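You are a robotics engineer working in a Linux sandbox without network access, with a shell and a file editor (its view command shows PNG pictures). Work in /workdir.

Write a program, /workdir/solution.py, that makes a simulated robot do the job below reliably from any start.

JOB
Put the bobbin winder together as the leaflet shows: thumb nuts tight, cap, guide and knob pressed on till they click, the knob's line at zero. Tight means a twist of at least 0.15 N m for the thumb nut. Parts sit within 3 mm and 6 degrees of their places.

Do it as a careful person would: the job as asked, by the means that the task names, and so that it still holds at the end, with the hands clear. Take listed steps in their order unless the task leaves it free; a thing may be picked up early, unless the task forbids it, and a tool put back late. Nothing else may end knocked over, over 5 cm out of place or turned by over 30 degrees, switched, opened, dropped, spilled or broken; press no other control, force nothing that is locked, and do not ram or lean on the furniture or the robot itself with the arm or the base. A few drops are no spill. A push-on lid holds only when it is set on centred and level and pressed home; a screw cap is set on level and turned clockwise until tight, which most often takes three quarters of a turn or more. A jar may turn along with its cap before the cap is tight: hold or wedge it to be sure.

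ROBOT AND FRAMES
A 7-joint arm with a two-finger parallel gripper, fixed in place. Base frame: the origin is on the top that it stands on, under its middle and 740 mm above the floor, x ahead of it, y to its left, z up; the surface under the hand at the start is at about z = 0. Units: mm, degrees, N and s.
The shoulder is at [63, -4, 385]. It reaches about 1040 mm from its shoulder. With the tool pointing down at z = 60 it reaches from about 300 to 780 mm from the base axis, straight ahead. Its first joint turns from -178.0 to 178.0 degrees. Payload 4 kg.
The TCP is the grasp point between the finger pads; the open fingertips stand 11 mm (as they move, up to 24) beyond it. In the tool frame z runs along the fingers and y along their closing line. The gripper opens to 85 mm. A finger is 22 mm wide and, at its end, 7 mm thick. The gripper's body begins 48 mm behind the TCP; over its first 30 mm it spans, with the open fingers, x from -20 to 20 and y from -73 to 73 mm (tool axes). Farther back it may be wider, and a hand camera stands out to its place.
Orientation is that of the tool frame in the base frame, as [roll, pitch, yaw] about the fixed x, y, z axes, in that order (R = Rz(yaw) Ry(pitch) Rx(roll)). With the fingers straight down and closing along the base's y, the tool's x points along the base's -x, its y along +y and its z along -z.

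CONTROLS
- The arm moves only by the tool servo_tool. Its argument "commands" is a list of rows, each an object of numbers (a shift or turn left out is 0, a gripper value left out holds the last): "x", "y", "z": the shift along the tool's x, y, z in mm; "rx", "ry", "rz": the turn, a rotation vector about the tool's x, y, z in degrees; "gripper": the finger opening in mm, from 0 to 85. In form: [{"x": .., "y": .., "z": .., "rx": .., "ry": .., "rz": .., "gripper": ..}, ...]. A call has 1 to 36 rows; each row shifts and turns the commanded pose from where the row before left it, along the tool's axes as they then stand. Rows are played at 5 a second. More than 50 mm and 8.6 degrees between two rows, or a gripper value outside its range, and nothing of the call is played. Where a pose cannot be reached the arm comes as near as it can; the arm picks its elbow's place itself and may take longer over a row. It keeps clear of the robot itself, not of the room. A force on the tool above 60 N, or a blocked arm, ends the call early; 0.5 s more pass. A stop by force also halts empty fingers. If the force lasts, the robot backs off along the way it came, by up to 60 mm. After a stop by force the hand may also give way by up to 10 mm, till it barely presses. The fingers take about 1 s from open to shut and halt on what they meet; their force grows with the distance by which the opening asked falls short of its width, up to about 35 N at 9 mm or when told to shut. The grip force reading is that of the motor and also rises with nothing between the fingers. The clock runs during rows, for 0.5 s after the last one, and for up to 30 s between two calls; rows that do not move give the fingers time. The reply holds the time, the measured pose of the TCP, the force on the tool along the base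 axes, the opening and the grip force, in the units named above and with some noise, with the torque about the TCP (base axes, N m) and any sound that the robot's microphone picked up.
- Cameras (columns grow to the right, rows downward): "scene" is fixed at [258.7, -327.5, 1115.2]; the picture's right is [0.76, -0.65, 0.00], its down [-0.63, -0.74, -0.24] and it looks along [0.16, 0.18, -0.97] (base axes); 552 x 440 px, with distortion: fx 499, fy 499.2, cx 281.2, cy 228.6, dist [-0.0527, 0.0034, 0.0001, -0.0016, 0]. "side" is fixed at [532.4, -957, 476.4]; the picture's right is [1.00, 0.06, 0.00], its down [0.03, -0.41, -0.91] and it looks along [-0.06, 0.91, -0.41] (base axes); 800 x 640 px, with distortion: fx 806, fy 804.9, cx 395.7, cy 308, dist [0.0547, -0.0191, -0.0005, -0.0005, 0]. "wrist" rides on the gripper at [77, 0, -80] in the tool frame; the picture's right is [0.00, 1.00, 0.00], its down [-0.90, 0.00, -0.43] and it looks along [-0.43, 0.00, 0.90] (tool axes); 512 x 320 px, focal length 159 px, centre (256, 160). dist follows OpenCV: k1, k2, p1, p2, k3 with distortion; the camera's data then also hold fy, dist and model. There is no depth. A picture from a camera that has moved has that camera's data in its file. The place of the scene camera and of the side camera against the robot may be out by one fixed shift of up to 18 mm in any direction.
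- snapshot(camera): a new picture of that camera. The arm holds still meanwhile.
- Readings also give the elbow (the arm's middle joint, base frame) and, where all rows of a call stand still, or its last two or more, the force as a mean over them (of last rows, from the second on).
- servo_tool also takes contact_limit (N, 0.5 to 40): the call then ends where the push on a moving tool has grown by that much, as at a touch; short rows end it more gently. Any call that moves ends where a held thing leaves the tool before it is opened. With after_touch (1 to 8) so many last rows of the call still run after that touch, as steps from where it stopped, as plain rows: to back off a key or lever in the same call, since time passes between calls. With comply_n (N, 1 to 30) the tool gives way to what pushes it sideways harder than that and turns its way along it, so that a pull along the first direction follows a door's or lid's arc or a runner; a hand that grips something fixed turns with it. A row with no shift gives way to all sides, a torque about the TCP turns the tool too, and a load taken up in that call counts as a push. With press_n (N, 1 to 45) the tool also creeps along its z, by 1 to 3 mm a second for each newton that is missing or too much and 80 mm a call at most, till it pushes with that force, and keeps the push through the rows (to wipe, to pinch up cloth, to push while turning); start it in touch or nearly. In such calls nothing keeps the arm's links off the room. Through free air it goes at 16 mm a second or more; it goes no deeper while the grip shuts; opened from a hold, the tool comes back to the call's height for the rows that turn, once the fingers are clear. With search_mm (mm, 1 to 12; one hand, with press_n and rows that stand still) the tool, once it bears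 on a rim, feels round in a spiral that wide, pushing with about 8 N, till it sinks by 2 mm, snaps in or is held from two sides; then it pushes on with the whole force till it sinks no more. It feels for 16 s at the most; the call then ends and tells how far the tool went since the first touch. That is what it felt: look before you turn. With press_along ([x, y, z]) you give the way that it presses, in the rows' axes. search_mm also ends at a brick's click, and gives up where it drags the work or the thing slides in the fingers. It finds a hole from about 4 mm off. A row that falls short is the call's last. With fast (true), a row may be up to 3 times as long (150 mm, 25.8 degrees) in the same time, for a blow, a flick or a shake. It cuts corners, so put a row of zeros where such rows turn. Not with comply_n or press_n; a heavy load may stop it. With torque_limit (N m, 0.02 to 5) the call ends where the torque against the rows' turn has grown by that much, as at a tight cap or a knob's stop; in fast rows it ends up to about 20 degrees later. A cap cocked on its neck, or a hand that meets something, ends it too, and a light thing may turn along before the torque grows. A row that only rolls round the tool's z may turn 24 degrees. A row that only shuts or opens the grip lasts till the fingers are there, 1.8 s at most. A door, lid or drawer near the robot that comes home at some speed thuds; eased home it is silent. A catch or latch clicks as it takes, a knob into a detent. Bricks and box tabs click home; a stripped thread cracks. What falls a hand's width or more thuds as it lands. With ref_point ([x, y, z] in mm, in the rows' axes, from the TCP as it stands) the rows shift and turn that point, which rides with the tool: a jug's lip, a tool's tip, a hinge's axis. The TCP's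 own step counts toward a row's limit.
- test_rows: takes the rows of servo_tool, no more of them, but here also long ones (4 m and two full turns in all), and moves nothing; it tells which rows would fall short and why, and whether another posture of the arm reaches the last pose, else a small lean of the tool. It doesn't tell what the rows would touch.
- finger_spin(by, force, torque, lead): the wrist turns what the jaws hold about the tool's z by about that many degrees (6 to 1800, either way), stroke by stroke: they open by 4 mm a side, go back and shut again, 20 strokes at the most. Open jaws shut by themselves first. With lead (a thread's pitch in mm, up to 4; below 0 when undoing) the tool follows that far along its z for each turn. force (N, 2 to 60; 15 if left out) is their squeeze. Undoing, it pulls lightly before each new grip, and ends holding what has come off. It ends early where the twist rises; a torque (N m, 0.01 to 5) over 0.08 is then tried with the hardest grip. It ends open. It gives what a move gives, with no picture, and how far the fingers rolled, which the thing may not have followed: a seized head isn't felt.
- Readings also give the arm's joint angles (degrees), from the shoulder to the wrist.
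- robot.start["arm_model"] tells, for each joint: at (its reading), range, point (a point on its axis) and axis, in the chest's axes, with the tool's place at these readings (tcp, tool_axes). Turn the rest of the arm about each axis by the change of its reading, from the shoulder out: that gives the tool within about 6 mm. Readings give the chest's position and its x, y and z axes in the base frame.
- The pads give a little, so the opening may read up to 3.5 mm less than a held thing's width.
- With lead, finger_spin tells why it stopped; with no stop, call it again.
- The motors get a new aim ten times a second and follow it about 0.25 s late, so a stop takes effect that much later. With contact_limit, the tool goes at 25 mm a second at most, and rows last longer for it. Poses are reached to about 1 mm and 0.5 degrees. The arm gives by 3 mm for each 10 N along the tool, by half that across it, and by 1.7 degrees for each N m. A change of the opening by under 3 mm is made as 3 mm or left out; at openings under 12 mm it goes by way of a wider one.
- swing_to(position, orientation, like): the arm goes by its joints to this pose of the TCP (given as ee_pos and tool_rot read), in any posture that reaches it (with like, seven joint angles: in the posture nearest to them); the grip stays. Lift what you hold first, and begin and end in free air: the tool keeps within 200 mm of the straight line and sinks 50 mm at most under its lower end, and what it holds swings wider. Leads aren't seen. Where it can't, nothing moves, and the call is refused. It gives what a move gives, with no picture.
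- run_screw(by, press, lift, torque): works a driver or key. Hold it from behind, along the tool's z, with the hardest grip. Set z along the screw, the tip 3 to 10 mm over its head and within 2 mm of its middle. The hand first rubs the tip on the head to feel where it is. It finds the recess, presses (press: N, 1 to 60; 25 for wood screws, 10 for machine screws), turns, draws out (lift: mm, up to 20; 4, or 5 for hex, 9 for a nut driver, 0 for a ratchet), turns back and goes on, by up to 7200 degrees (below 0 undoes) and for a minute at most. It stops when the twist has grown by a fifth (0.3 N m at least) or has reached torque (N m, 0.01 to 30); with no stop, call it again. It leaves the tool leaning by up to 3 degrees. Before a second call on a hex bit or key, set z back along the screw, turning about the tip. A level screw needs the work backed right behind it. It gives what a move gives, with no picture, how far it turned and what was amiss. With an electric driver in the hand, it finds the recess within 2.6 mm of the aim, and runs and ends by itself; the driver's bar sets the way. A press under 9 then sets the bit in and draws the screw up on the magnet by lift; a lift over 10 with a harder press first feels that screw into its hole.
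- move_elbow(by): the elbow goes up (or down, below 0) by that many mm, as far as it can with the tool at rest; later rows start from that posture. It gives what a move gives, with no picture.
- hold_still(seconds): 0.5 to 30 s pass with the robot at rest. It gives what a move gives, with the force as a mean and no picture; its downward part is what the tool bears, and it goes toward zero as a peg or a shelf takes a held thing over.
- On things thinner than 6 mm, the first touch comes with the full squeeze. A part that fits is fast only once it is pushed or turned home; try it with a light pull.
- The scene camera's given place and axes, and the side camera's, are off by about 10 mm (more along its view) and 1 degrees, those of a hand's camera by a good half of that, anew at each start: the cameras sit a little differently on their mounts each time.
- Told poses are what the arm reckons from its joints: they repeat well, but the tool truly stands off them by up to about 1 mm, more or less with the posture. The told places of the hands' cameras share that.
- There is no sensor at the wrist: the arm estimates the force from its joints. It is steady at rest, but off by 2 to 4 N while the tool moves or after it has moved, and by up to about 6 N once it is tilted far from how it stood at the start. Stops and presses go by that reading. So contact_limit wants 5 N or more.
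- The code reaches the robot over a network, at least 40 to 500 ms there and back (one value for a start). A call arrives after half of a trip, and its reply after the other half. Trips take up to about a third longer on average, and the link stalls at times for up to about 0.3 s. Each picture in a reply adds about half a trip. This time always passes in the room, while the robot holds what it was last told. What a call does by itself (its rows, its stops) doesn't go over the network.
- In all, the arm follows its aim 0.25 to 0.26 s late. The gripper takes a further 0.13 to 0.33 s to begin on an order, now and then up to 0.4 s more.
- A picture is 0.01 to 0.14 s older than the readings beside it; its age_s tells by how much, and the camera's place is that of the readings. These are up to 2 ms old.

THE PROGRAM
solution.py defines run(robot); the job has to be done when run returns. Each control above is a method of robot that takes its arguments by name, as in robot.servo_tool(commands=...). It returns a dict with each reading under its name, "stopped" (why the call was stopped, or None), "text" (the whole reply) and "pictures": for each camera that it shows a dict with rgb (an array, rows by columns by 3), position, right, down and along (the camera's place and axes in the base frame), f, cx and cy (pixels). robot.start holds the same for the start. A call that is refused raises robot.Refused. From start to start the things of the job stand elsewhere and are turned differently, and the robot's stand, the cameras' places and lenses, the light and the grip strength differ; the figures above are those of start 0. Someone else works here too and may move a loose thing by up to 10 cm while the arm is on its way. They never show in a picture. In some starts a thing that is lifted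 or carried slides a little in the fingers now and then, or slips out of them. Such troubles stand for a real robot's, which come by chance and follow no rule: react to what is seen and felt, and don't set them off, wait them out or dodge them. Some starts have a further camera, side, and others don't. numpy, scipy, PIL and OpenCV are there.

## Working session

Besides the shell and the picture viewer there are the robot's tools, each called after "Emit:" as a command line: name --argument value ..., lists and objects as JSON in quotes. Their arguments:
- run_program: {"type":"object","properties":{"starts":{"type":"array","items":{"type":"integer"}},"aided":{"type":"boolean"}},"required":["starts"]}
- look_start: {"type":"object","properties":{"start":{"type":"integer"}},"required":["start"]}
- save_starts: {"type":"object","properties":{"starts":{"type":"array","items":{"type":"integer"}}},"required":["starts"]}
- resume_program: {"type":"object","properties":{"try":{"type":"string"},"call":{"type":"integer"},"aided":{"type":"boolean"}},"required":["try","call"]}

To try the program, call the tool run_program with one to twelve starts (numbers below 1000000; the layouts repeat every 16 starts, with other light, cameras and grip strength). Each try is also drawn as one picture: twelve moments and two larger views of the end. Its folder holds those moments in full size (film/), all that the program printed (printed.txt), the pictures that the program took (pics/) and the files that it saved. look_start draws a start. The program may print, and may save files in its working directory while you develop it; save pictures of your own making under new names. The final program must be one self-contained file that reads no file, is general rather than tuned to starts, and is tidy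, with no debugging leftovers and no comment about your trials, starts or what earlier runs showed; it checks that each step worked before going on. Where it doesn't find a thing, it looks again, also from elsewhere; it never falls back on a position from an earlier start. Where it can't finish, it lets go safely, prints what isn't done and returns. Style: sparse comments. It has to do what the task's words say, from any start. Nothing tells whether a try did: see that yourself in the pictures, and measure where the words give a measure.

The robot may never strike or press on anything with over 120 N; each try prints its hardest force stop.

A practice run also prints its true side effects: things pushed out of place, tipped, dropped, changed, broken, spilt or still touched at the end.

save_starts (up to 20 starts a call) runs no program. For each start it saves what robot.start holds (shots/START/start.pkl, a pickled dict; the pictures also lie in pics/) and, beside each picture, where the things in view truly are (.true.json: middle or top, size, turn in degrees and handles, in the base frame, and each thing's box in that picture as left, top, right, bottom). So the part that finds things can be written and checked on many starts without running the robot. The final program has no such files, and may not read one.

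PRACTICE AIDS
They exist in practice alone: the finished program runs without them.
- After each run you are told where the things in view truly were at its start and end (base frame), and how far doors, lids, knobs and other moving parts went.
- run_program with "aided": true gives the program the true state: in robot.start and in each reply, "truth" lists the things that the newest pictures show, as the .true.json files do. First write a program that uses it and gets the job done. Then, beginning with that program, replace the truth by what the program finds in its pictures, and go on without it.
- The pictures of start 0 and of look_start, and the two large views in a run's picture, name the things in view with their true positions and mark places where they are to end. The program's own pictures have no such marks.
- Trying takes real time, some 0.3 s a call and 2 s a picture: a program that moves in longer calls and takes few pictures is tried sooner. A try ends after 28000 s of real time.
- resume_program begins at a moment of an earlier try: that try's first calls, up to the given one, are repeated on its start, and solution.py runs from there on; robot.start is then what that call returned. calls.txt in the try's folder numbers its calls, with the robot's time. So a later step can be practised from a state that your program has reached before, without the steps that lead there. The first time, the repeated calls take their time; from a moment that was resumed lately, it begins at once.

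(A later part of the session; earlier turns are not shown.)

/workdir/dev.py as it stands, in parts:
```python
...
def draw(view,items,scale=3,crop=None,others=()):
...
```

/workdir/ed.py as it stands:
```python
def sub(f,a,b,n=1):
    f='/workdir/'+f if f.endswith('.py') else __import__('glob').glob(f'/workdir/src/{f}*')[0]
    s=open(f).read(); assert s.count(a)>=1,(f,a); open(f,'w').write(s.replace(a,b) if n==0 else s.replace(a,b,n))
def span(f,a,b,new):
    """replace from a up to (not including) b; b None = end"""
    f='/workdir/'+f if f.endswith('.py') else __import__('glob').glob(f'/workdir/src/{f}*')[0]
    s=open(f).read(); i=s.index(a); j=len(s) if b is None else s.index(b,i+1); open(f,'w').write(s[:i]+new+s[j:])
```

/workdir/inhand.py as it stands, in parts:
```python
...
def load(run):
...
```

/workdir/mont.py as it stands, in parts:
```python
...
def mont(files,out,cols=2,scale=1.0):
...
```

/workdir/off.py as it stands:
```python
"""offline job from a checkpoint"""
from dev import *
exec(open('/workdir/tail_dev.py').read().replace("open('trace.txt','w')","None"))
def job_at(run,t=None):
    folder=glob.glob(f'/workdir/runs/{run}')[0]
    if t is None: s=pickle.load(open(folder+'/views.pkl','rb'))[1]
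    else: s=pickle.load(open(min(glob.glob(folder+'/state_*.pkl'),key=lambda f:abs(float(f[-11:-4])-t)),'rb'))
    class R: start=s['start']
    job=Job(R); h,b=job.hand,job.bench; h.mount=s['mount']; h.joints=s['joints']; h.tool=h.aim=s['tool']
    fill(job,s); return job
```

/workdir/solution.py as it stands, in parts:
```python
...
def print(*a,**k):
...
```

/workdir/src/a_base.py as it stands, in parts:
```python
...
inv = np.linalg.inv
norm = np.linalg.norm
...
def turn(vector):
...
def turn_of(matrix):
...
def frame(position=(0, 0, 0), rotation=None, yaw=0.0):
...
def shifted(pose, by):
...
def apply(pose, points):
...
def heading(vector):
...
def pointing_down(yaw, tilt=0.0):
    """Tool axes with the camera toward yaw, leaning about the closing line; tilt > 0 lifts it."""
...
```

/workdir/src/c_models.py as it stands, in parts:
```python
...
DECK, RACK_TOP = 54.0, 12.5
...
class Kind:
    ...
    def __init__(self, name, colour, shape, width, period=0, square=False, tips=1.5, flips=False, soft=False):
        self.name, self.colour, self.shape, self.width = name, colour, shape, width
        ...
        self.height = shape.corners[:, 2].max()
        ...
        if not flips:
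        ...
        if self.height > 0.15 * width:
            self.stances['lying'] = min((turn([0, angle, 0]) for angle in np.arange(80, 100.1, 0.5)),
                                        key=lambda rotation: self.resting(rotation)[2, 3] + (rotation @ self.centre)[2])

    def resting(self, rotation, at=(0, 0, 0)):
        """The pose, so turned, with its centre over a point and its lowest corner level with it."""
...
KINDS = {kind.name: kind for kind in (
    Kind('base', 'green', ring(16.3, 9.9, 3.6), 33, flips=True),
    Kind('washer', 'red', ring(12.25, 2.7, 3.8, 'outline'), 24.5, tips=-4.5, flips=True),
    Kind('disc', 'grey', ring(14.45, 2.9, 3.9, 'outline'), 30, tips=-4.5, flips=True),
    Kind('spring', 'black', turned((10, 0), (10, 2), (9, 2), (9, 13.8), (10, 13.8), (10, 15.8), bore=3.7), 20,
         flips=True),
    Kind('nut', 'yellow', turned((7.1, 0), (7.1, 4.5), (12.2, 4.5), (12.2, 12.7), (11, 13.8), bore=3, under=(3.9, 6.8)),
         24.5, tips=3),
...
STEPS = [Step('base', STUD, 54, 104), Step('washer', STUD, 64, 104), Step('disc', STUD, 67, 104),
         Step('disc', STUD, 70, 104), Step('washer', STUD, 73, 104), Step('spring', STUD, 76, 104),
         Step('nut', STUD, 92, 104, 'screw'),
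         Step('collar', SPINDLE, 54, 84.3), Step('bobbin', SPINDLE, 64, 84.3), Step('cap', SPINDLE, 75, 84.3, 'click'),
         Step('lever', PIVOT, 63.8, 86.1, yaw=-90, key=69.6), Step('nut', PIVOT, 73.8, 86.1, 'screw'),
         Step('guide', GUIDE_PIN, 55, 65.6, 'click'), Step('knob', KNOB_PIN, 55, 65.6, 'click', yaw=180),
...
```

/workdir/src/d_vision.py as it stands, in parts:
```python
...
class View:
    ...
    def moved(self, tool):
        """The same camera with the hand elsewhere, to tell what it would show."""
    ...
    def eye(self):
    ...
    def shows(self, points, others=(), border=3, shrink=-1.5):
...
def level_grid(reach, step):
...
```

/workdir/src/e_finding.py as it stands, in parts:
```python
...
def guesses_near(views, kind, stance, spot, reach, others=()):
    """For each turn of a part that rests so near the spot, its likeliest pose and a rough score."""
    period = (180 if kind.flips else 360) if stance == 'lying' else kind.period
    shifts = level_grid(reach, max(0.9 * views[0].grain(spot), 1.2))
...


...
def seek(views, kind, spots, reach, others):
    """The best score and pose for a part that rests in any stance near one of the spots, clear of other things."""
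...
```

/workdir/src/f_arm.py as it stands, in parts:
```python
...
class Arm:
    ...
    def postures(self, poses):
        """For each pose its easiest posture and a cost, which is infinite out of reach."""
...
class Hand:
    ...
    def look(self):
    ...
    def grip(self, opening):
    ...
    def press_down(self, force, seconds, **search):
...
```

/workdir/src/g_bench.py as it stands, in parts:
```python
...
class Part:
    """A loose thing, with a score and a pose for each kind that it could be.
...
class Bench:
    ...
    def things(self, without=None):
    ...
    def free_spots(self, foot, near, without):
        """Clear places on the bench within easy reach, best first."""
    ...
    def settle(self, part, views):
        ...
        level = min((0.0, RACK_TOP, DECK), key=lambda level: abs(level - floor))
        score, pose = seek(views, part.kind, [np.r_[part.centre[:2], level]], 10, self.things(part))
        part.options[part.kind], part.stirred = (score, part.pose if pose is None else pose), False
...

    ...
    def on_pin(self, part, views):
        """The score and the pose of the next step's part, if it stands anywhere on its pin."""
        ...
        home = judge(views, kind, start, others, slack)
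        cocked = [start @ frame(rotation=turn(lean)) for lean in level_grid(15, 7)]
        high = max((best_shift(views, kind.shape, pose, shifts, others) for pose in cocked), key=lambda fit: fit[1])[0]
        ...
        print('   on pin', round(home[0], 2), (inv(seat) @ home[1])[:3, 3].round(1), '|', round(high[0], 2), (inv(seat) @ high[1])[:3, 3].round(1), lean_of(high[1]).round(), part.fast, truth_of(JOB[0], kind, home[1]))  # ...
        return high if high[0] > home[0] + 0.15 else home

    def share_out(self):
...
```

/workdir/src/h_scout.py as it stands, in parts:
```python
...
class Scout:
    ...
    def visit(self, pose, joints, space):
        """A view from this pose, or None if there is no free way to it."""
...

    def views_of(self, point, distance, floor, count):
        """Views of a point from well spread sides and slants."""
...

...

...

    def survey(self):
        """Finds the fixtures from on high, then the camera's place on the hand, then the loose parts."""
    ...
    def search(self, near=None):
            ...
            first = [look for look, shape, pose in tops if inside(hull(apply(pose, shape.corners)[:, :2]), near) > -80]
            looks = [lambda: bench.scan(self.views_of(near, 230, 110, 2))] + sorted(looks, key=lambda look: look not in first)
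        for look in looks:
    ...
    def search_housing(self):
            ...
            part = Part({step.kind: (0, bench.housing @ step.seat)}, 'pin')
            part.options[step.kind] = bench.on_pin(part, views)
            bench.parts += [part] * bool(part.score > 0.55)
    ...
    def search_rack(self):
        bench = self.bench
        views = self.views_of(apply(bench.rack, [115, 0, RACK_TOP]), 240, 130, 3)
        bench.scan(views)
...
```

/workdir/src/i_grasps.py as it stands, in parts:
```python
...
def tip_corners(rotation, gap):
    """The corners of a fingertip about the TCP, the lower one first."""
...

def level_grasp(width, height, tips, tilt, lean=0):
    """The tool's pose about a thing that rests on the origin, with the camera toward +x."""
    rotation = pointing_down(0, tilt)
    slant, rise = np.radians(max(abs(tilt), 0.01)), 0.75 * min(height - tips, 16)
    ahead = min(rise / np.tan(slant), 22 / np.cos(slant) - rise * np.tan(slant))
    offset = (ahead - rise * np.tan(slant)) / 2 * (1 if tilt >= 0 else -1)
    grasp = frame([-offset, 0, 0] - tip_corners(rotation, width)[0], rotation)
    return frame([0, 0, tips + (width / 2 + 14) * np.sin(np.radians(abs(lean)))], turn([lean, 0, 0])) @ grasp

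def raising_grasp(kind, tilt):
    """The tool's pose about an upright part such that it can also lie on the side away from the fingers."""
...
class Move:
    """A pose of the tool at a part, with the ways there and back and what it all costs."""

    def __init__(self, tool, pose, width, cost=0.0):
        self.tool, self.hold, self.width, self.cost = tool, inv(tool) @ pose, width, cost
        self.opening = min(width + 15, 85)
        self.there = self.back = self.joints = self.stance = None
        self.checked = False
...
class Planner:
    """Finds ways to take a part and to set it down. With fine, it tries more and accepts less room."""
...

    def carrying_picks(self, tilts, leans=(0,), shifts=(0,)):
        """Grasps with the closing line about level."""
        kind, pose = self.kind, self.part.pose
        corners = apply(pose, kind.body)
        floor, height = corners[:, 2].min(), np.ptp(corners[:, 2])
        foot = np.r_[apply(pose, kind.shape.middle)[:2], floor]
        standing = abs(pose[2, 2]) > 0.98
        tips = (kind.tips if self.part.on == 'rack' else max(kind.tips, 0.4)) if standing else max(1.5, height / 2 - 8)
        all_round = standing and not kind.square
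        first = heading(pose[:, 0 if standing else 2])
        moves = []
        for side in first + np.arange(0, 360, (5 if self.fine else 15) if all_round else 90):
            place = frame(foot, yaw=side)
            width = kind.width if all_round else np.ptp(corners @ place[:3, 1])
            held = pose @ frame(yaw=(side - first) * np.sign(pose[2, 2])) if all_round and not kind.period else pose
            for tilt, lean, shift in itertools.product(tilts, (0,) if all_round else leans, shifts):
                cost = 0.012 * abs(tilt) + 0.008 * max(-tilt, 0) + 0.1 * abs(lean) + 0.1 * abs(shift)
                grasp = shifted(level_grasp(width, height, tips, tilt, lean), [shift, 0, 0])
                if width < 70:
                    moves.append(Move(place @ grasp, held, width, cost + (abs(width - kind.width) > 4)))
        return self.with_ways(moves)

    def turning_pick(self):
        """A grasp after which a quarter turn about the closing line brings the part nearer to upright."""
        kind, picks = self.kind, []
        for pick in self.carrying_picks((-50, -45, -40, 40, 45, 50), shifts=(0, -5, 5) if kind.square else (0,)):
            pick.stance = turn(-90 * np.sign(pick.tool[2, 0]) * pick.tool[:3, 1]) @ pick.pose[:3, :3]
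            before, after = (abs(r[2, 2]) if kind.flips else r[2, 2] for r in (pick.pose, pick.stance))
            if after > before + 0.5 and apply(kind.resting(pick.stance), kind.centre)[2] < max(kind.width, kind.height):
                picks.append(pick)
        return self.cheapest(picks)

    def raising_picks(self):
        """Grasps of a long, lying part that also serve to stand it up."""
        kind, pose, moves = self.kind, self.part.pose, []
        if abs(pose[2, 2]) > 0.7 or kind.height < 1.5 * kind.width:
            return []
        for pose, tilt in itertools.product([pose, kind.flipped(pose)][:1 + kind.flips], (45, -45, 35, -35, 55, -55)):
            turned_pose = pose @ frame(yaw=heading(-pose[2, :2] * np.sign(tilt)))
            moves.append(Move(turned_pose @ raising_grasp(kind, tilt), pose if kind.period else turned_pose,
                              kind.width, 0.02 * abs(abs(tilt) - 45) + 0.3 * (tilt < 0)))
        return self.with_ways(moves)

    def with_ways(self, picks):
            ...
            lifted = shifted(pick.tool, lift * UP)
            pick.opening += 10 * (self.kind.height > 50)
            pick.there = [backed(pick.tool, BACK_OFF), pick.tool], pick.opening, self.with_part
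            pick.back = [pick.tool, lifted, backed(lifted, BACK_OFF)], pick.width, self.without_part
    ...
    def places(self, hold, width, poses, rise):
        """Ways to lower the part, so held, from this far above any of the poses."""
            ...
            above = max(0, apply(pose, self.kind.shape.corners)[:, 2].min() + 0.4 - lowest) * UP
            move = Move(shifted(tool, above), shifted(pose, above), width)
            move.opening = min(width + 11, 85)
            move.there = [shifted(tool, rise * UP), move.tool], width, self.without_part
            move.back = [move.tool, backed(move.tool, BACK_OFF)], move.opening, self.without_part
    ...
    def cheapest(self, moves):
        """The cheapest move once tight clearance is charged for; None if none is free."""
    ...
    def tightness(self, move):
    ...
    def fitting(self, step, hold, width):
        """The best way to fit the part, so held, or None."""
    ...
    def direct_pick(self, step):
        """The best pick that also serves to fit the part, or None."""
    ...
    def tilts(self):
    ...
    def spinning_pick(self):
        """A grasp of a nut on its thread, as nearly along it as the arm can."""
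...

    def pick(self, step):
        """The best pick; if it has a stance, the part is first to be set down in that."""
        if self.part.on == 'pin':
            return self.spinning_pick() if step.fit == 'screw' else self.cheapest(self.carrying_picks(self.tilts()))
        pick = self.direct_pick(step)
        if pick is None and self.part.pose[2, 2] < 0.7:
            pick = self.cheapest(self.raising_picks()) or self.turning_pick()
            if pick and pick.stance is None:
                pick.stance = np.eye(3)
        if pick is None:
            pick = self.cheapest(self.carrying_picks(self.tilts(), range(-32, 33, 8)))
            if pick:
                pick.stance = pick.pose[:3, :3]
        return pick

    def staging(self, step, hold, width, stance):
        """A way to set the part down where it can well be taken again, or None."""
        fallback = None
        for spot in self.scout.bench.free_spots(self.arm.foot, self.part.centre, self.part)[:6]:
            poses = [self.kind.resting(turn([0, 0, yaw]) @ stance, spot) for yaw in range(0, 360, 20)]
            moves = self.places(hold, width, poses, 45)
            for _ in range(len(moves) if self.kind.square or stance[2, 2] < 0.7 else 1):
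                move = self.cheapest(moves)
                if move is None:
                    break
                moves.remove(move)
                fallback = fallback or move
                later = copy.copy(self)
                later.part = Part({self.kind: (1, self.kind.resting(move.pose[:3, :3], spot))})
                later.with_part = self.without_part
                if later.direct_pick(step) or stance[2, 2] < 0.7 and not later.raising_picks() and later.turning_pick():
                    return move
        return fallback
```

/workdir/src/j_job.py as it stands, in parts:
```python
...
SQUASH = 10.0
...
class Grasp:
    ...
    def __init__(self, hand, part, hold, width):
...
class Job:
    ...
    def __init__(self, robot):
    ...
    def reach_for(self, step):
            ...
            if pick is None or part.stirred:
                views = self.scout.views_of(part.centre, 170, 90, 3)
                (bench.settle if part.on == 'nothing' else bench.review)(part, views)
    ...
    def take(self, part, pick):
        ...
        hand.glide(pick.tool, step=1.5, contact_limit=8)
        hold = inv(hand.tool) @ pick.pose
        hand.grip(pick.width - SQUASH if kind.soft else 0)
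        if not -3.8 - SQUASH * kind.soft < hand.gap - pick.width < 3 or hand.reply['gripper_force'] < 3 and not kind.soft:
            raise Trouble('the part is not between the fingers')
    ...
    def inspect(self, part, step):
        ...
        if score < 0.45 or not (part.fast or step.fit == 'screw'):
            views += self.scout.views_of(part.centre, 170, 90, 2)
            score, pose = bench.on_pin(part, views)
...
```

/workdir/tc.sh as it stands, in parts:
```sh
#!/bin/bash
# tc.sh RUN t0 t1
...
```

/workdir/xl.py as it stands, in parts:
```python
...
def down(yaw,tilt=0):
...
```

```bash
cd /workdir && cp -r src src_old4 && cat > /tmp/e.py <<'EOF'
from ed import *
# views
span('h','    def views_of','    def survey','''    def views_of(self, point, distance, floor, count, tilts=(5, 22, 42), slant=0.0):
        """Views of a point from well spread sides and tilts; slant favours those that look most from the side."""
        poses, fixtures = [], self.bench.fixtures()
        for yaw, tilt in itertools.product(range(0, 360, 20), tilts):
            pose = frame(rotation=pointing_down(yaw, tilt))
            pose = shifted(pose, point - apply(self.hand.view.moved(pose).pose, [0, -0.1 * distance, distance]))
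            if self.hand.view.moved(pose).shows(point[None], fixtures, shrink=4)[0]:
                poses.append(pose)
        options = [(pose, q) for pose, q, cost in zip(poses, *self.hand.arm.postures(poses)) if cost < 4] if poses else []
        space, views = self.space(floor=floor), []

        def novelty(option):
            turns = [norm(turn_of(inv(view.tool) @ option[0])) for view in views]
            return min(turns + [62]) - 0.12 * abs(option[1] - self.hand.joints).max() - slant * option[0][2, 0]

        while options and len(views) < count:
            options.sort(key=novelty)
            views += filter(None, [self.visit(*options.pop(), space)])
        return views or [self.hand.look()]

    def close_views(self, part, count):
        """Views that tell how high a part is and which way up."""
        return self.views_of(part.centre, 150 + part.kind.shape.radius, 15, count, (-28, -12, 5, 22, 38), 45)

''')
sub('h','self.views_of(near, 230, 110, 2)','self.views_of(near, 265, 105, 2)')
sub('h','[115, 0, RACK_TOP]), 240, 130, 3)','[115, 0, RACK_TOP]), 250, 105, 3)')
sub('h','part.options[step.kind] = bench.on_pin(part, views)','part.options[step.kind] = bench.on_pin(part, self.close_views(part, 2))')
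sub('j','self.scout.views_of(part.centre, 170, 90, 3)','self.scout.close_views(part, 3)')
sub('j','self.scout.views_of(part.centre, 170, 90, 2)','self.scout.close_views(part, 2)')
# thin rings
sub('j','''        hold = inv(hand.tool) @ pick.pose
        hand.grip(pick.width - SQUASH if kind.soft else 0)
''','''        # The fingers ride over a thin ring that lies flat, unless they are held down.
        flat = part.on == 'nothing' and np.ptp(apply(pose, kind.body)[:, 2]) < 5
        if flat:
            hand.press_down(6, 1.6)
        hand.grip(pick.width - SQUASH if kind.soft else pick.width - 5 if flat else 0)
        hold = inv(hand.tool) @ pick.pose
''')
# models
sub('c','(7.1, 4.5), (12.2, 4.5), (12.2, 12.7)','(7.1, 4.5), (11, 4.5), (12.2, 5.6), (12.2, 12.7)')
sub('c','turn([0, angle, 0]) for angle in np.arange(80','turn([angle, 0, 0]) for angle in np.arange(80')
sub('e',"period = (180 if kind.flips else 360) if stance == 'lying' else kind.period","period = (180 if kind.flips and kind.period < 360 else 360) if stance == 'lying' else kind.period")
sub('g','level]], 10, self.things(part))','level]], 16, self.things(part))')
sub('g','''        return high if high[0] > home[0] + 0.15 else home
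''','''        score, pose = high if high[0] > home[0] + 0.15 else home
        # A fit that reaches below the seat is that of the part's twin underneath.
        twin = self.mounted and self.mounted[-1][0] is kind and apply(inv(seat) @ pose, kind.body)[:, 2].min() < -1.5
        return 0.0 if twin else score, pose
''')
EOF
python /tmp/e.py; python dg.py '017_start1[012]' fail 14 | grep -A14 "== .* mast\|== .* pad"
```

```text
== 017_start10 mast t 2081.1 rack [
 DROP mast from [435. 33. 114.]
 seek mast {lying: (0.68, [497.0, 84.0, 6.0])}
mast t 2146.9 nothing [497. 84. 6.] lean 90 tilt 0 cost 1 stage
 review {mast: 0.53} [496.2 85.8 5.6]
 near 0.66 [ 0.7 -1.2 -0.2] 5.3 T[-0.5 0.3 -0.6] tilt 90/90
 TROUBLE 2163.2 the part is not between the fingers
mast t 2167.7 nothing [496. 86. 6.] lean 90 tilt 0 cost 2.5 stage
 review {mast: 0.81} [493.6 84.1 5.5]
 near 0.71 [-0.2 -0.4 -0.4] 5.1 T[ 0.2 0.2 -0.9] tilt 90/90
 TROUBLE 2188.4 the part is not between the fingers
mast t 2193 nothing [494. 84. 5.] lean 90 tilt 33 cost 5.3 stage
 review {mast: 0.85} [490.9 84.3 5.4]
 near 0.93 [ 0. 0.1 -0.2] 5.2 T[ 0.7 0.4 -0.3] tilt 90/90
 TROUBLE 2214.2 the part is not between the fingers
--
== 017_start11 mast t 4321.5 rack [
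 DROP mast from [493. 102. 152.]
 seek mast {lying: (0.46, [505.0, 156.0, 6.0])}
mast t 4369.2 nothing [503. 163. 6.] lean 90 tilt 27 cost 3.5 stage
 review {mast: 0.69} [504.4 161.1 5.7]
 near 0.66 [-1. 0.8 -1.3] 4.4 T[-9.1 0.7 -7.7] tilt 90/90
 TROUBLE 4384.1 the part is not between the fingers
mast t 4388.8 nothing [504. 161. 6.] lean 90 tilt 27 cost 6.7 stage
 review {mast: 0.63} [498.6 161.2 5.6]
 near 0.7 [-0.6 -0.3 -1.2] 4.4 T[-9.2 0.5 -7.7] tilt 90/90
 TROUBLE 4400.5 the part is not between the fingers
mast t 4405.1 nothing [499. 161. 6.] lean 90 tilt 33 cost 8.4 stage
 review {mast: 0.57} [494.1 160.9 5.7]
 near 0.59 [-0.7 0.7 -0.7] 5.1 T[-10.7 -0.2 -10.2] tilt 90/90
 TROUBLE 4417.6 the part is not between the fingers
--
== 017_start12 pad t 1721.2 nothing
 DROP pad from [ 378. -141. 174.]
 on pin 0.17 [ 0.2 0.1 -0.7] | 0.45 [-0.5 -0. 57. ] 16 False 
 seek pad {upright: (0.19, [444.0, -173.0, 58.0]), lying: (0.27, [382.0, -122.0, 81.0])}
 seek pad {upright: (0.06, [322.0, 244.0, 17.0]), lying: (0.06, [329.0, 262.0, 39.0])}
 on pin 0.14 [-0.1 0.1 -0.2] | 0.44 [-0.6 0.6 56.8] 21 False 
 seek pad {upright: (0.0, False), lying: (0.31, [381.0, -122.0, 81.0])}
 seek pad {upright: (0.33, [279.0, -220.0, 4.0]), lying: (0.22, [287.0, -220.0, 27.0])}
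pad t 2190.3 nothing [ 278. -221. 4.] lean 0 tilt -20 cost 0.4 
 review {pad: 0.01} [ 281.4 -217.6 4.2]
 on pin 0.13 [0. 0.2 0.9] | 0.52 [ 0.4 1.2 52.2] 23 False 
 seek pad {upright: (0.0, False), lying: (0.3, [460.0, 19.0, 81.0])}
 seek pad {upright: (0.0, [303.0, 219.0, 17.0]), lying: (0.07, [207.0, 323.0, 39.0])}
 TROUBLE 2372 it was not found
 seek pad {upright: (0.07, [215.0, -188.0, 4.0]), lying: (0.55, [213.0, -177.0, 27.0])}
== 017_start12 mast t 3301 rack [17
 TROUBLE 3330.2 the part slipped out of the fingers
 on pin 0.13 [-0. -0.3 -0.1] | 0.23 [0.1 1.3 1. ] 8 False 
 seek mast {lying: (0.36, [478.0, -131.0, 59.0])}
 seek mast {lying: (0.17, [416.0, 317.0, 6.0])}
 seek mast {lying: (0.19, [416.0, 310.0, 6.0])}
 seek mast {lying: (0.08, [416.0, 327.0, 6.0])}
 seek mast {lying: (0.15, [416.0, 317.0, 6.0])}
 seek mast {lying: (0.16, [416.0, 317.0, 6.0])}
 seek mast {lying: (0.17, [416.0, 310.0, 6.0])}
 TROUBLE 3502 there is no way to take it
 seek mast {lying: (0.2, [416.0, 310.0, 6.0])}
 seek mast {lying: (0.63, [418.0, 314.0, 6.0])}
mast t 3507.9 nothing [418. 314. 6.] lean 90 tilt 0 cost 0.2 stage
 review {mast: 0.0} [416.9 315.9 5.9]
```

```bash
cd /workdir && cat > t31.py <<'EOF'
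from off import *
from inhand import load
import time
ims=[]
for run,t in (('017_start10',2147),('017_start11',4369),('017_start5',3637),('017_start12',3809)):
    LOG,state=load(run); job=job_at(run,t); JOB.append(job); k=KINDS['mast']
    e=[e for e in LOG if e['time']>t][0]; v=e['view'](); T=[x for x in e['truth'] if x['name']=='square mast'][0]
    sc,pose=seek([v],k,[np.array(T['centre'])*[1,1,0]],6,job.bench.fixtures())
    job.bench.parts=[p for p in job.bench.parts if p.kind is not k]; part=Part({k:(sc,pose)}); job.bench.parts.append(part)
    ims.append(draw(v,[(k.shape,pose)],1))
    step=[s for s in STEPS if s.kind is k][0]
    for fine in (False,True):
        pl=Planner(job.scout,part,fine); R=pl.raising_picks()
        print(run,T['centre'],T['tilt'],fine,[(round(np.degrees(np.arcsin(m.tool[2,0]))),round(m.cost,1),round(pl.tightness(m),1),bool(pl.fitting(step,m.hold,m.width))) for m in R])
mont(ims,'v/a.png',2)
EOF
OMP_NUM_THREADS=1 timeout 500 python t31.py 2>&1 | grep -v seek
```

```text
017_start10 [496.0, 85.0, 6.0] 90 False [(-45, np.float64(0.1), inf, True), (-45, np.float64(0.1), inf, True), (-35, np.float64(0.3), inf, True), (-55, np.float64(0.3), inf, True), (-35, np.float64(0.3), inf, True), (-55, np.float64(0.3), inf, True), (45, np.float64(0.5), inf, True), (45, np.float64(0.5), inf, True), (35, np.float64(0.7), inf, True), (35, np.float64(0.7), inf, True), (55, np.float64(0.7), inf, True), (55, np.float64(0.7), inf, True)]
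017_start10 [496.0, 85.0, 6.0] 90 True [(-45, np.float64(0.1), np.float64(2.5), True), (-45, np.float64(0.1), inf, True), (-35, np.float64(0.3), np.float64(1.9), True), (-55, np.float64(0.3), inf, True), (-35, np.float64(0.3), inf, True), (-55, np.float64(0.3), inf, True), (45, np.float64(0.5), np.float64(2.5), True), (45, np.float64(0.5), inf, True), (35, np.float64(0.7), np.float64(1.9), True), (35, np.float64(0.7), inf, True), (55, np.float64(0.7), inf, True), (55, np.float64(0.7), inf, True)]
017_start11 [508.0, 151.0, 6.0] 90 False [(-45, np.float64(0.1), inf, True), (-45, np.float64(0.1), inf, True), (-35, np.float64(0.3), inf, True), (-55, np.float64(0.3), inf, True), (-35, np.float64(0.3), inf, True), (-55, np.float64(0.3), inf, True), (45, np.float64(0.5), inf, True), (45, np.float64(0.5), inf, True), (35, np.float64(0.7), inf, True), (35, np.float64(0.7), inf, True), (55, np.float64(0.7), inf, True), (55, np.float64(0.7), inf, True)]
017_start11 [508.0, 151.0, 6.0] 90 True [(-45, np.float64(0.1), inf, True), (-45, np.float64(0.1), inf, True), (-35, np.float64(0.3), inf, True), (-55, np.float64(0.3), inf, True), (-35, np.float64(0.3), inf, True), (-55, np.float64(0.3), inf, True), (45, np.float64(0.5), inf, True), (45, np.float64(0.5), inf, True), (35, np.float64(0.7), inf, True), (35, np.float64(0.7), inf, True), (55, np.float64(0.7), inf, True), (55, np.float64(0.7), inf, True)]
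017_start5 [389.0, 339.0, 6.0] 90 False []
017_start5 [389.0, 339.0, 6.0] 90 True []
017_start12 [476.0, 79.0, 6.0] 90 False [(-45, np.float64(0.0), inf, True), (-35, np.float64(0.2), inf, True), (-45, np.float64(0.5), inf, True), (-55, np.float64(0.5), inf, True), (45, np.float64(0.6), inf, True), (-35, np.float64(0.7), inf, True), (55, np.float64(0.7), inf, True), (35, np.float64(0.8), inf, True), (45, np.float64(0.9), inf, True), (35, np.float64(0.9), inf, True)]
017_start12 [476.0, 79.0, 6.0] 90 True [(-45, np.float64(0.0), inf, True), (-35, np.float64(0.2), inf, True), (-45, np.float64(0.5), inf, True), (-55, np.float64(0.5), inf, True), (45, np.float64(0.6), inf, True), (-35, np.float64(0.7), inf, True), (55, np.float64(0.7), np.float64(1.9), True), (35, np.float64(0.8), inf, True), (45, np.float64(0.9), inf, True), (35, np.float64(0.9), inf, True)]
```

View /workdir/v/a.png

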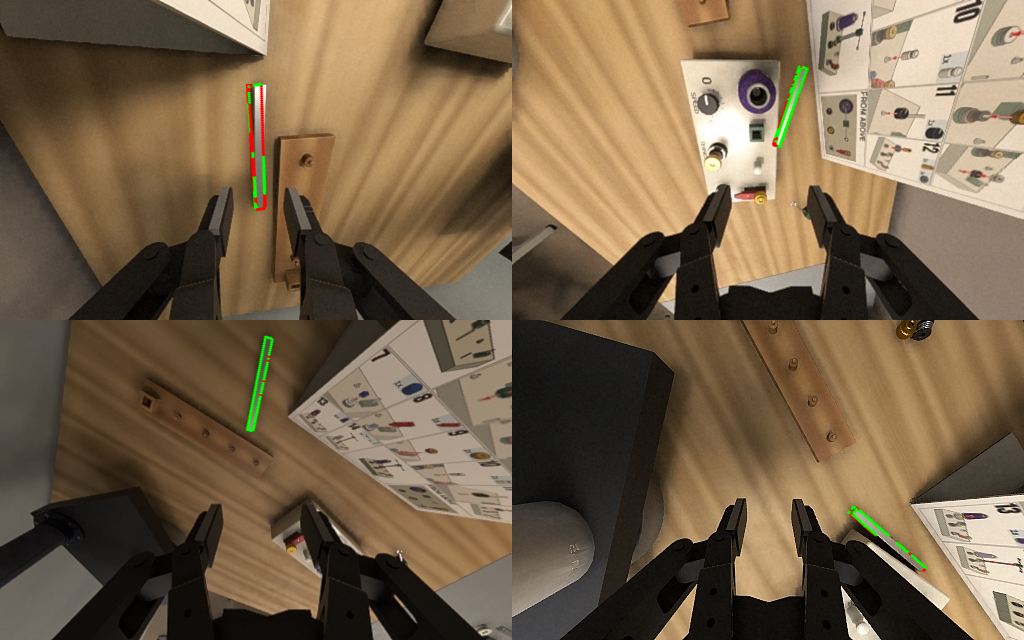

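```bash
cd /workdir && cat > t32.py <<'EOF'
from off import *
from inhand import load
run,t='017_start5',3637
LOG,state=load(run); job=job_at(run,t); JOB.append(job); k=KINDS['mast']
e=[e for e in LOG if e['time']>t][0]; v=e['view'](); T=[x for x in e['truth'] if x['name']=='square mast'][0]
sc,pose=seek([v],k,[np.array(T['centre'])*[1,1,0]],6,job.bench.fixtures()); print(pose, job.hand.arm.limits.T, job.hand.arm.foot)
part=Part({k:(sc,pose)}); pl=Planner(job.scout,part); pl.with_ways=lambda m:m
R=pl.raising_picks(); q,c=job.hand.arm.postures([m.tool for m in R])
for m,a,b in zip(R,q,c): print(m.tool[:3,3],m.tool[:3,2],m.tool[:3,0],a.round(),b)
EOF
OMP_NUM_THREADS=1 timeout 500 python t32.py 2>&1 | grep -v seek; python dg.py '017_start5' fail 14 | grep -A8 "== .* mast"
```

```text
[[ -0.91  -0.     0.41 358.55]
 [  0.41  -0.     0.91 270.46]
 [  0.     1.     0.     5.78]
 [  0.     0.     0.     1.  ]] [[-175. -126. -175.    2. -175. -117. -175.]
 [ 175.  126.  175.  145.  175.  117.  175.]] [60.  0.  0.]
[412.17 389.31  26.66] [-0.29 -0.64 -0.71] [ 0.29  0.64 -0.71] [ 53. 103.   0.  -5.  10. 126.  15.] inf
[412.17 389.31  26.66] [-0.29 -0.64 -0.71] [-0.29 -0.64  0.71] [  53.  103.    0.   -5.   10.  126. -165.] inf
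[412.71 390.51  24.57] [-0.34 -0.75 -0.57] [ 0.24  0.52 -0.82] [ 54. 104.   0.  -2.  11. 132.  13.] inf
[412.71 390.51  24.57] [-0.34 -0.75 -0.57] [-0.24 -0.52  0.82] [  54.  104.    0.   -2.   11.  132. -167.] inf
[411.31 387.4   27.98] [-0.24 -0.52 -0.82] [ 0.34  0.75 -0.57] [52. 84.  0. 35.  8. 96. 12.] 0.3735826629814436
[411.31 387.4   27.98] [-0.24 -0.52 -0.82] [-0.34 -0.75  0.57] [  66.   90.   60.   37.  -47.  103. -149.] 1.4724519936304872
[366.62 288.35  26.66] [ 0.29  0.64 -0.71] [-0.29 -0.64 -0.71] [  -4.   80.  -30.  139.   14.  -57. -121.] 0.6701580928901719
[366.62 288.35  26.66] [ 0.29  0.64 -0.71] [0.29 0.64 0.71] [ -4.  80. -30. 139.  14. -57.  59.] 0.6714997841507634
[366.08 287.15  24.57] [ 0.34  0.75 -0.57] [-0.24 -0.52 -0.82] [ -15.   92.  -30.  138.   28.  -61. -113.] 0.5547432517045104
[366.08 287.15  24.57] [ 0.34  0.75 -0.57] [0.24 0.52 0.82] [ 15.  83.   0. 139.  39. -85.  31.] 0.5413453857047187
[367.48 290.26  27.98] [ 0.24  0.52 -0.82] [-0.34 -0.75 -0.57] [   5.   70.  -30.  136.    0.  -45. -125.] 0.33304068385876506
[367.48 290.26  27.98] [ 0.24  0.52 -0.82] [0.34 0.75 0.57] [ 29.  63.   0. 137.  26. -52.  15.] 0.27283708477318913
== 017_start5 mast t 3604.2 rack [
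 DROP mast from [341. 279. 135.]
 seek mast {lying: (0.84, [389.0, 338.0, 6.0])}
mast t 3637.2 nothing [389. 338. 6.] lean 90 tilt 40 cost 0.5 stage
 review {mast: 0.75} [389.2 339.4 5.5]
 near 0.7 [-0.3 0. -0.9] 4.6 T[ 0.6 0.2 -1.3] tilt 90/90
 seek mast {lying: (0.02, [358.0, 427.0, 6.0])}
 on pin 0.14 [ 0.1 -0.2 0.7] | 0.2 [0.6 0.5 0.1] 7 False 
 seek mast {lying: (0.25, [417.0, 31.0, 60.0])}
```

```bash
cd /workdir && cat > /tmp/e.py <<'EOF'
from ed import *
span('i','def level_grasp','def raising_grasp','''def level_grasp(width, height, tips, tilt):
    """The tool's pose about a thing that rests on the origin, with the camera toward +x."""
    rotation = pointing_down(0, tilt)
    slant, rise = np.radians(max(abs(tilt), 0.01)), 0.75 * min(height - tips, 16)
    ahead = min(rise / np.tan(slant), 22 / np.cos(slant) - rise * np.tan(slant))
    offset = (ahead - rise * np.tan(slant)) / 2 * (1 if tilt >= 0 else -1)
    return frame([-offset, 0, tips] - tip_corners(rotation, width)[0], rotation)


''')
sub('i','''    def __init__(self, tool, pose, width, cost=0.0):
        self.tool, self.hold, self.width, self.cost = tool, inv(tool) @ pose, width, cost
        self.opening = min(width + 15, 85)
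''','''    def __init__(self, tool, pose, width, cost=0.0, play=15):
        self.tool, self.hold, self.width, self.cost = tool, inv(tool) @ pose, width, cost
        self.opening = min(width + play, 85)
''')
span('i','    def carrying_picks','    def raising_picks','''    def carrying_picks(self, tilts, leans=(0,), shifts=(0,)):
        """Grasps with the closing line about level; leans tip that line and shifts go across it."""
        kind, pose = self.kind, self.part.pose
        corners = apply(pose, kind.body)
        floor, height = corners[:, 2].min(), np.ptp(corners[:, 2])
        foot = np.r_[apply(pose, kind.shape.middle)[:2], floor]
        standing = abs(pose[2, 2]) > 0.98
        tips = (kind.tips if self.part.on == 'rack' else max(kind.tips, 0.4)) if standing else max(1.5, height / 2 - 8)
        tips = min(tips, height - 8) if height > 20 else tips
        all_round = standing and not kind.square
        first = heading(pose[:, 0 if standing else 2])
        moves = []
        for side in first + np.arange(0, 360, (5 if self.fine else 15) if all_round else 90):
            place = frame(foot, yaw=side)
            width = kind.width if all_round else np.ptp(corners @ place[:3, 1])
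            held = pose @ frame(yaw=(side - first) * np.sign(pose[2, 2])) if all_round and not kind.period else pose
            for tilt, lean, shift in itertools.product(tilts, (0,) if all_round else leans, shifts):
                play = 9 if lean or self.fine else 25 if height > 50 else 15
                deepest = max(tips - 1, 0.4) + ((width + play) / 2 + 7) * abs(np.sin(np.radians(lean)))
                if width > 70 or lean and deepest > height / 2 - 1:
                    continue
                grasp = frame([shift, 0, deepest if lean else tips], turn([lean, 0, 0])) @ level_grasp(width, height - tips, tilt)
                cost = 0.012 * abs(tilt) + 0.008 * max(-tilt, 0) + 0.1 * abs(lean) + abs(shift) / kind.shape.radius
                moves.append(Move(place @ grasp, held, width, cost + (abs(width - kind.width) > 4), play))
        return self.with_ways(moves)

    def turning_picks(self):
        """Grasps after which a quarter turn about the closing line brings the part nearer to upright."""
        kind, picks = self.kind, []
        for pick in self.carrying_picks((-40, -35, 45, 50, 55), shifts=(0, -4, 4, -8, 8) if kind.name == 'bar' else (0,)):
            pick.stance = turn(-90 * np.sign(pick.tool[2, 0]) * pick.tool[:3, 1]) @ pick.pose[:3, :3]
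            before, after = (abs(r[2, 2]) if kind.flips else r[2, 2] for r in (pick.pose, pick.stance))
            if after > before + 0.5 and apply(kind.resting(pick.stance), kind.centre)[2] < max(kind.width, kind.height):
                picks.append(pick)
        return picks

''')
sub('i','''def level_grasp(width, height, tips, tilt):
    """The tool's pose about a thing that rests on the origin, with the camera toward +x."""''','''def level_grasp(width, height, tilt):
    """The tool's pose, camera toward +x, with its fingertips down to the origin of a thing that rises so high."""''')
sub('i','0.75 * min(height - tips, 16)','0.75 * min(height, 16)')
sub('i','frame([-offset, 0, tips] - tip','frame([-offset, 0, 0] - tip')
sub('i','''        tips = min(tips, height - 8) if height > 20 else tips
''','')
sub('i','''            moves.append(Move(turned_pose @ raising_grasp(kind, tilt), pose if kind.period else turned_pose,
                              kind.width, 0.02 * abs(abs(tilt) - 45) + 0.3 * (tilt < 0)))
''','''            moves.append(Move(turned_pose @ raising_grasp(kind, tilt), pose if kind.period else turned_pose,
                              kind.width, 0.02 * abs(abs(tilt) - 45) + 0.3 * (tilt < 0), 9 if self.fine else 15))
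''')
sub('i','''            pick.opening += 10 * (self.kind.height > 50)
''','')
sub('i','''shifted(pose, above), width)
            move.opening = min(width + 11, 85)
''','''shifted(pose, above), width, play=11)
''')
span('i','    def pick(self',None,'''    def pick(self, step):
        """The best pick; if it has a stance, the part is first to be set down in that."""
        kind, pose = self.kind, self.part.pose
        if self.part.on == 'pin':
            return self.spinning_pick() if step.fit == 'screw' else self.cheapest(self.carrying_picks(self.tilts()))
        pick, slender = self.direct_pick(step), kind.height > 4 * kind.width
        if pick is None and pose[2, 2] < 0.7 and not slender:
            pick = self.staged(self.raising_picks(), np.eye(3)) or self.staged(self.turning_picks())
        shifts = (0, -30, 30, -55, 55) if slender and pose[2, 2] < 0.7 else (0,)
        return pick or self.staged(self.carrying_picks(self.tilts(), range(-24, 25, 8), shifts), pose[:3, :3])

    def staged(self, picks, stance=None):
        """The cheapest of the picks after which the part can be set down, or None."""
        for pick in itertools.islice(self.free_ones(picks), 8):
            pick.stance = pick.stance if stance is None else stance
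            if any(next(moves, None) for moves in self.stagings(pick.hold, pick.width, pick.stance, 2)):
                return pick
        return None

    def free_ones(self, moves):
        while move := self.cheapest(moves):
            moves.remove(move)
            yield move

    def stagings(self, hold, width, stance, count):
        """For each of so many clear spots, the ways to set the part down there."""
        for spot in self.scout.bench.free_spots(self.arm.foot, self.part.centre, self.part)[:count]:
            poses = [self.kind.resting(turn([0, 0, yaw]) @ stance, spot) for yaw in range(0, 360, 20)]
            yield self.free_ones(self.places(hold, width, poses, 45))

    def staging(self, step, hold, width, stance):
        """A way to set the part down where it can well be taken again, or None."""
        fallback, later = None, copy.copy(self)
        later.with_part = self.without_part
        for moves in self.stagings(hold, width, stance, 6):
            for move in itertools.islice(moves, None if self.kind.square or stance[2, 2] < 0.7 else 1):
                fallback = fallback or move
                spot = apply(move.pose, self.kind.centre) * [1, 1, 0]
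                later.part = Part({self.kind: (1, self.kind.resting(move.pose[:3, :3], spot))})
                if later.direct_pick(step) or (stance[2, 2] < 0.7 and not later.raising_picks()
                                               and later.staged(later.turning_picks())):
                    return move
        return fallback
''')
# on_pin wider cocking
sub('g','for lean in level_grid(15, 7)]','for lean in level_grid(25 if kind.soft else 15, 8 if kind.soft else 7)]')
EOF
python /tmp/e.py; grep -n "turning_pick\|level_grasp" src/*.py | cut -c1-120
```

```text
src/i_grasps.py:16:def level_grasp(width, height, tilt):
src/i_grasps.py:81:                grasp = frame([shift, 0, deepest if lean else tips], turn([lean, 0, 0])) @ level_gras
src/i_grasps.py:86:    def turning_picks(self):
src/i_grasps.py:202:            pick = self.staged(self.raising_picks(), np.eye(3)) or self.staged(self.turning_picks())
src/i_grasps.py:235:                                               and later.staged(later.turning_picks())):
```

```bash
cd /workdir && for f in runs/01[467]*/log.txt; do awk '/^[a-z]+ t [0-9]/{k=$1; w=$4} /inspect/{if(k=="nut" && w!="pin") print}' $f; done | sed 's/.*\[//; s/\].*//' | awk '{printf "%s ", $3}'; echo; python dg.py '017_start9' drop 22 | head -40;  python dg.py '017_start12' fail 16 | grep -A16 "== .* \(nut\|knob\)"
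```

```text
5.6 7.7 5.9 -3.1 5.4 3.8 5.4 2.7 6. 5.3 1.8 5.1 0.5 2. 5.6 5.2 0.4 4.8 1.6 5.6 3.1 2.5 -0.1 1.5 6.1 6.5 6. 4. 0.6 5. -2.4 8. -3.7 4.6 5.8 6. 2.9 
== 017_start9 washer t 256.2 rack 
 DROP washer from [411. 85. 158.]
washer t 290.1 rack [288. 265. 25.] lean 0 tilt -10 cost 0.2 
 review {washer: 0.68} [289. 265. 25.3]
 near 0.74 [-0.1 0.3 -0. ] 23.9 T[ 0.5 -0.4 -0.8] tilt 0/0
 enter 0 -5.5 off [ 0.5 -0.4] F [-0.5, 0.5, 1.3]
 down 67.3 want 69.1 [-0.2 0.2 3.3] 0.82
 on pin 0.55 [-0. -0.2 1. ] | 0.78 [ 0.3 -0.2 1.6] 10 True T[1.4 0.5 0.6] tilt 0/0
 inspect 0.78 [ 0.3 -0.2 1.6] 0
== 017_start9 disc t 340.2 rack [3
 DROP disc from [394. -70. 174.]
 on pin 0.5 [ 0.3 0.3 -1.1] | 0.65 [-0. 0.4 -1.4] 13 False T[-1.4 0.2 -0.4] tilt 0/0
 seek disc {upright: (0.35, [320.0, -31.0, 56.0])}
 review {disc: 0.0} [329.3 222.9 25.4]
 review {disc: 0.0} [245.6 308.5 25.4]
 seek disc {upright: (0.0, [264.0, 269.0, 14.0])}
 on pin 0.51 [ 0.2 0.3 -1.4] | 0.66 [-0.1 0.4 -1.2] 13 False T[-1.5 0.1 -0.8] tilt 0/0
 seek disc {upright: (0.35, [321.0, -31.0, 56.0])}
 review {disc: 0.05} [328.6 221. 25.4]
 review {disc: 0.0} [245.7 309. 25.4]
 seek disc {upright: (0.05, [343.0, 157.0, 14.0])}
 TROUBLE 780 it was not found
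 on pin 0.55 [ 0.3 0.5 -1. ] | 0.66 [ 0.1 0.5 -1.2] 13 False T[ 1.3 -0.1 -0.1] tilt 0/0
 seek disc {upright: (0.36, [329.0, -39.0, 56.0])}
 review {disc: 0.04} [327.1 217.9 25.5]
 review {disc: 0.07} [243.4 309.4 25.4]
 seek disc {upright: (0.06, [233.0, 326.0, 14.0])}
 TROUBLE 952.8 it was not found
 on pin 0.49 [-0.1 0.1 -0.3] | 0.55 [ 0. 0.7 -0.2] 14 False T[1.7 0.6 0.6] tilt 0/0
 seek disc {upright: (0.33, [329.0, -39.0, 56.0])}
 review {disc: 0.04} [326. 218.1 25.4]
 review {disc: 0.03} [245.1 313.2 25.4]
== 017_start9 guide t 2090.3 nothi
 DROP guide from [ 594. -373. 77.]
guide t 2124.3 nothing [ 532. -381. 7.] lean 90 tilt 0 cost 0 stage
 review {cap: 0.67, guide: 0.78, pad: 0.21} [ 532.7 -380.9 7.1]
 TROUBLE 2133.5 the fingers met something
guide t 2137.7 nothing [ 533. -381. 7.] lean 90 tilt 0 cost 0 stage
 review {cap: 0.7, guide: 0.66, pad: 0.12} [ 532.6 -381.5 7. ]
 TROUBLE 2155.2 the fingers met something
== 017_start12 nut t 797.6 nothing 
 DROP nut from [138. 312. 232.]
 seek nut {upright: (0.86, [147.0, 294.0, 9.0]), inverted: (0.78, [146.0, 294.0, 5.0]), lying: (0.57, [148.0, 292.0, 12.0])}
nut t 841.9 nothing [147. 294. 9.] lean 0 tilt 10 cost 0.8 
 review {nut: 0.85, holder: 0.54} [146.2 294.3 8.6]
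 near 0.66 [ 0.3 0.2 -0.4] -0.5 T[-0.4 0.5 -0.6] tilt 180/0
 TROUBLE 872.7 the part cannot be fitted as it is held
 TROUBLE 872.7 no free way there
 TROUBLE 872.7 no free way there
 TROUBLE 872.7 no free way there
 TROUBLE 872.7 no free way there
 TROUBLE 872.7 no free way there
 TROUBLE 872.7 no free way there
 TROUBLE 872.7 no free way there
END no free way there
== 017_start12 knob t 1113.3 nothin
 DROP knob from [358. 113. 167.]
 seek knob {upright: (0.88, [312.0, 27.0, 8.0]), inverted: (0.86, [313.0, 26.0, 10.0]), lying: (0.6, [315.0, 23.0, 14.0])}
knob t 1219.1 nothing [312. 27. 8.] lean 0 tilt 20 cost 0.5 
 review {knob: 0.31} [313.2 25.7 8.2]
knob t 1230.4 nothing [313. 26. 10.] lean 180 tilt 40 cost 0.7 stage
 review {knob: 0.19, pad: 0.14} [313.3 25.8 10. ]
 seek knob {upright: (0.14, [313.0, 25.0, 8.0]), inverted: (0.19, [313.0, 26.0, 10.0]), lying: (0.1, [311.0, 35.0, 14.0])}
 seek knob {upright: (0.44, [312.0, 24.0, 8.0]), inverted: (0.53, [312.0, 25.0, 10.0]), lying: (0.56, [313.0, 31.0, 14.0])}
knob t 1255.5 nothing [313. 31. 14.] lean 90 tilt 40 cost 0.7 stage
 review {knob: 0.18, pad: 0.13} [312.4 26.5 14.3]
 TROUBLE 1260.4 there is no way to take it
 seek knob {upright: (0.13, [313.0, 25.0, 8.0]), inverted: (0.16, [313.0, 26.0, 10.0]), lying: (0.09, [314.0, 38.0, 14.0])}
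 seek knob {upright: (0.44, [312.0, 25.0, 8.0]), inverted: (0.54, [312.0, 26.0, 10.0]), lying: (0.48, [312.0, 30.0, 14.0])}
knob t 1270.9 nothing [312. 26. 10.] lean 180 tilt 40 cost 0.7 stage
 review {knob: 0.17, pad: 0.14} [313. 25.8 9.9]
 seek knob {upright: (0.14, [313.0, 25.0, 8.0]), inverted: (0.19, [313.0, 26.0, 10.0]), lying: (0.11, [312.0, 33.0, 14.0])}
```

```bash
cd /workdir && ./tc.sh 017_start12 850 880 130; python show.py 017_start12 1200 1262; python - <<'EOF'
import cv2
print(cv2.imread('/workdir/v/show.png').shape)
EOF
```

```text
853.4  16 {cl: 8} [143.0, 294.3, 32.2] F [-0.5, 0.1, 0.3]  gap 39.7 0.1  
855.7  3 {cl: 8} [143.3, 294.4, 28.2] F [0.1, 0.1, 1.0]  gap 39.7 0.0  
857.1  1 {} [143.2, 294.3, 28.7] F [0.0, 0.5, 1.1]  gap 24.4 41.6  
858.0  2 {cl: 15} [143.2, 294.4, 33.3] F [0.1, 0.5, 1.0]  gap 24.4 42.2  
859.8  6 {} [130.5, 293.5, 107.7] F [0.4, 0.4, -1.0]  gap 24.4 42.0  
865.6 swing_to 0 {} [130.6, 293.1, 257.1] F [1.6, 1.0, -0.1]  gap 24.4 41.4  [59, 14, -33, 126, -154, -45, 70]
868.7 swing_to 0 {} [385.4, 386.6, 352.6] F [2.5, -0.8, 0.5]  gap 24.4 42.5  [40, 12, -21, 122, -109, -19, 91]
872.7 swing_to 0 {} [379.3, 380.8, 482.6] F [2.4, -1.3, 0.1]  gap 24.4 41.5  [39, -3, -22, 122, -110, -19, 92]
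12
(1280, 1536, 3)
```

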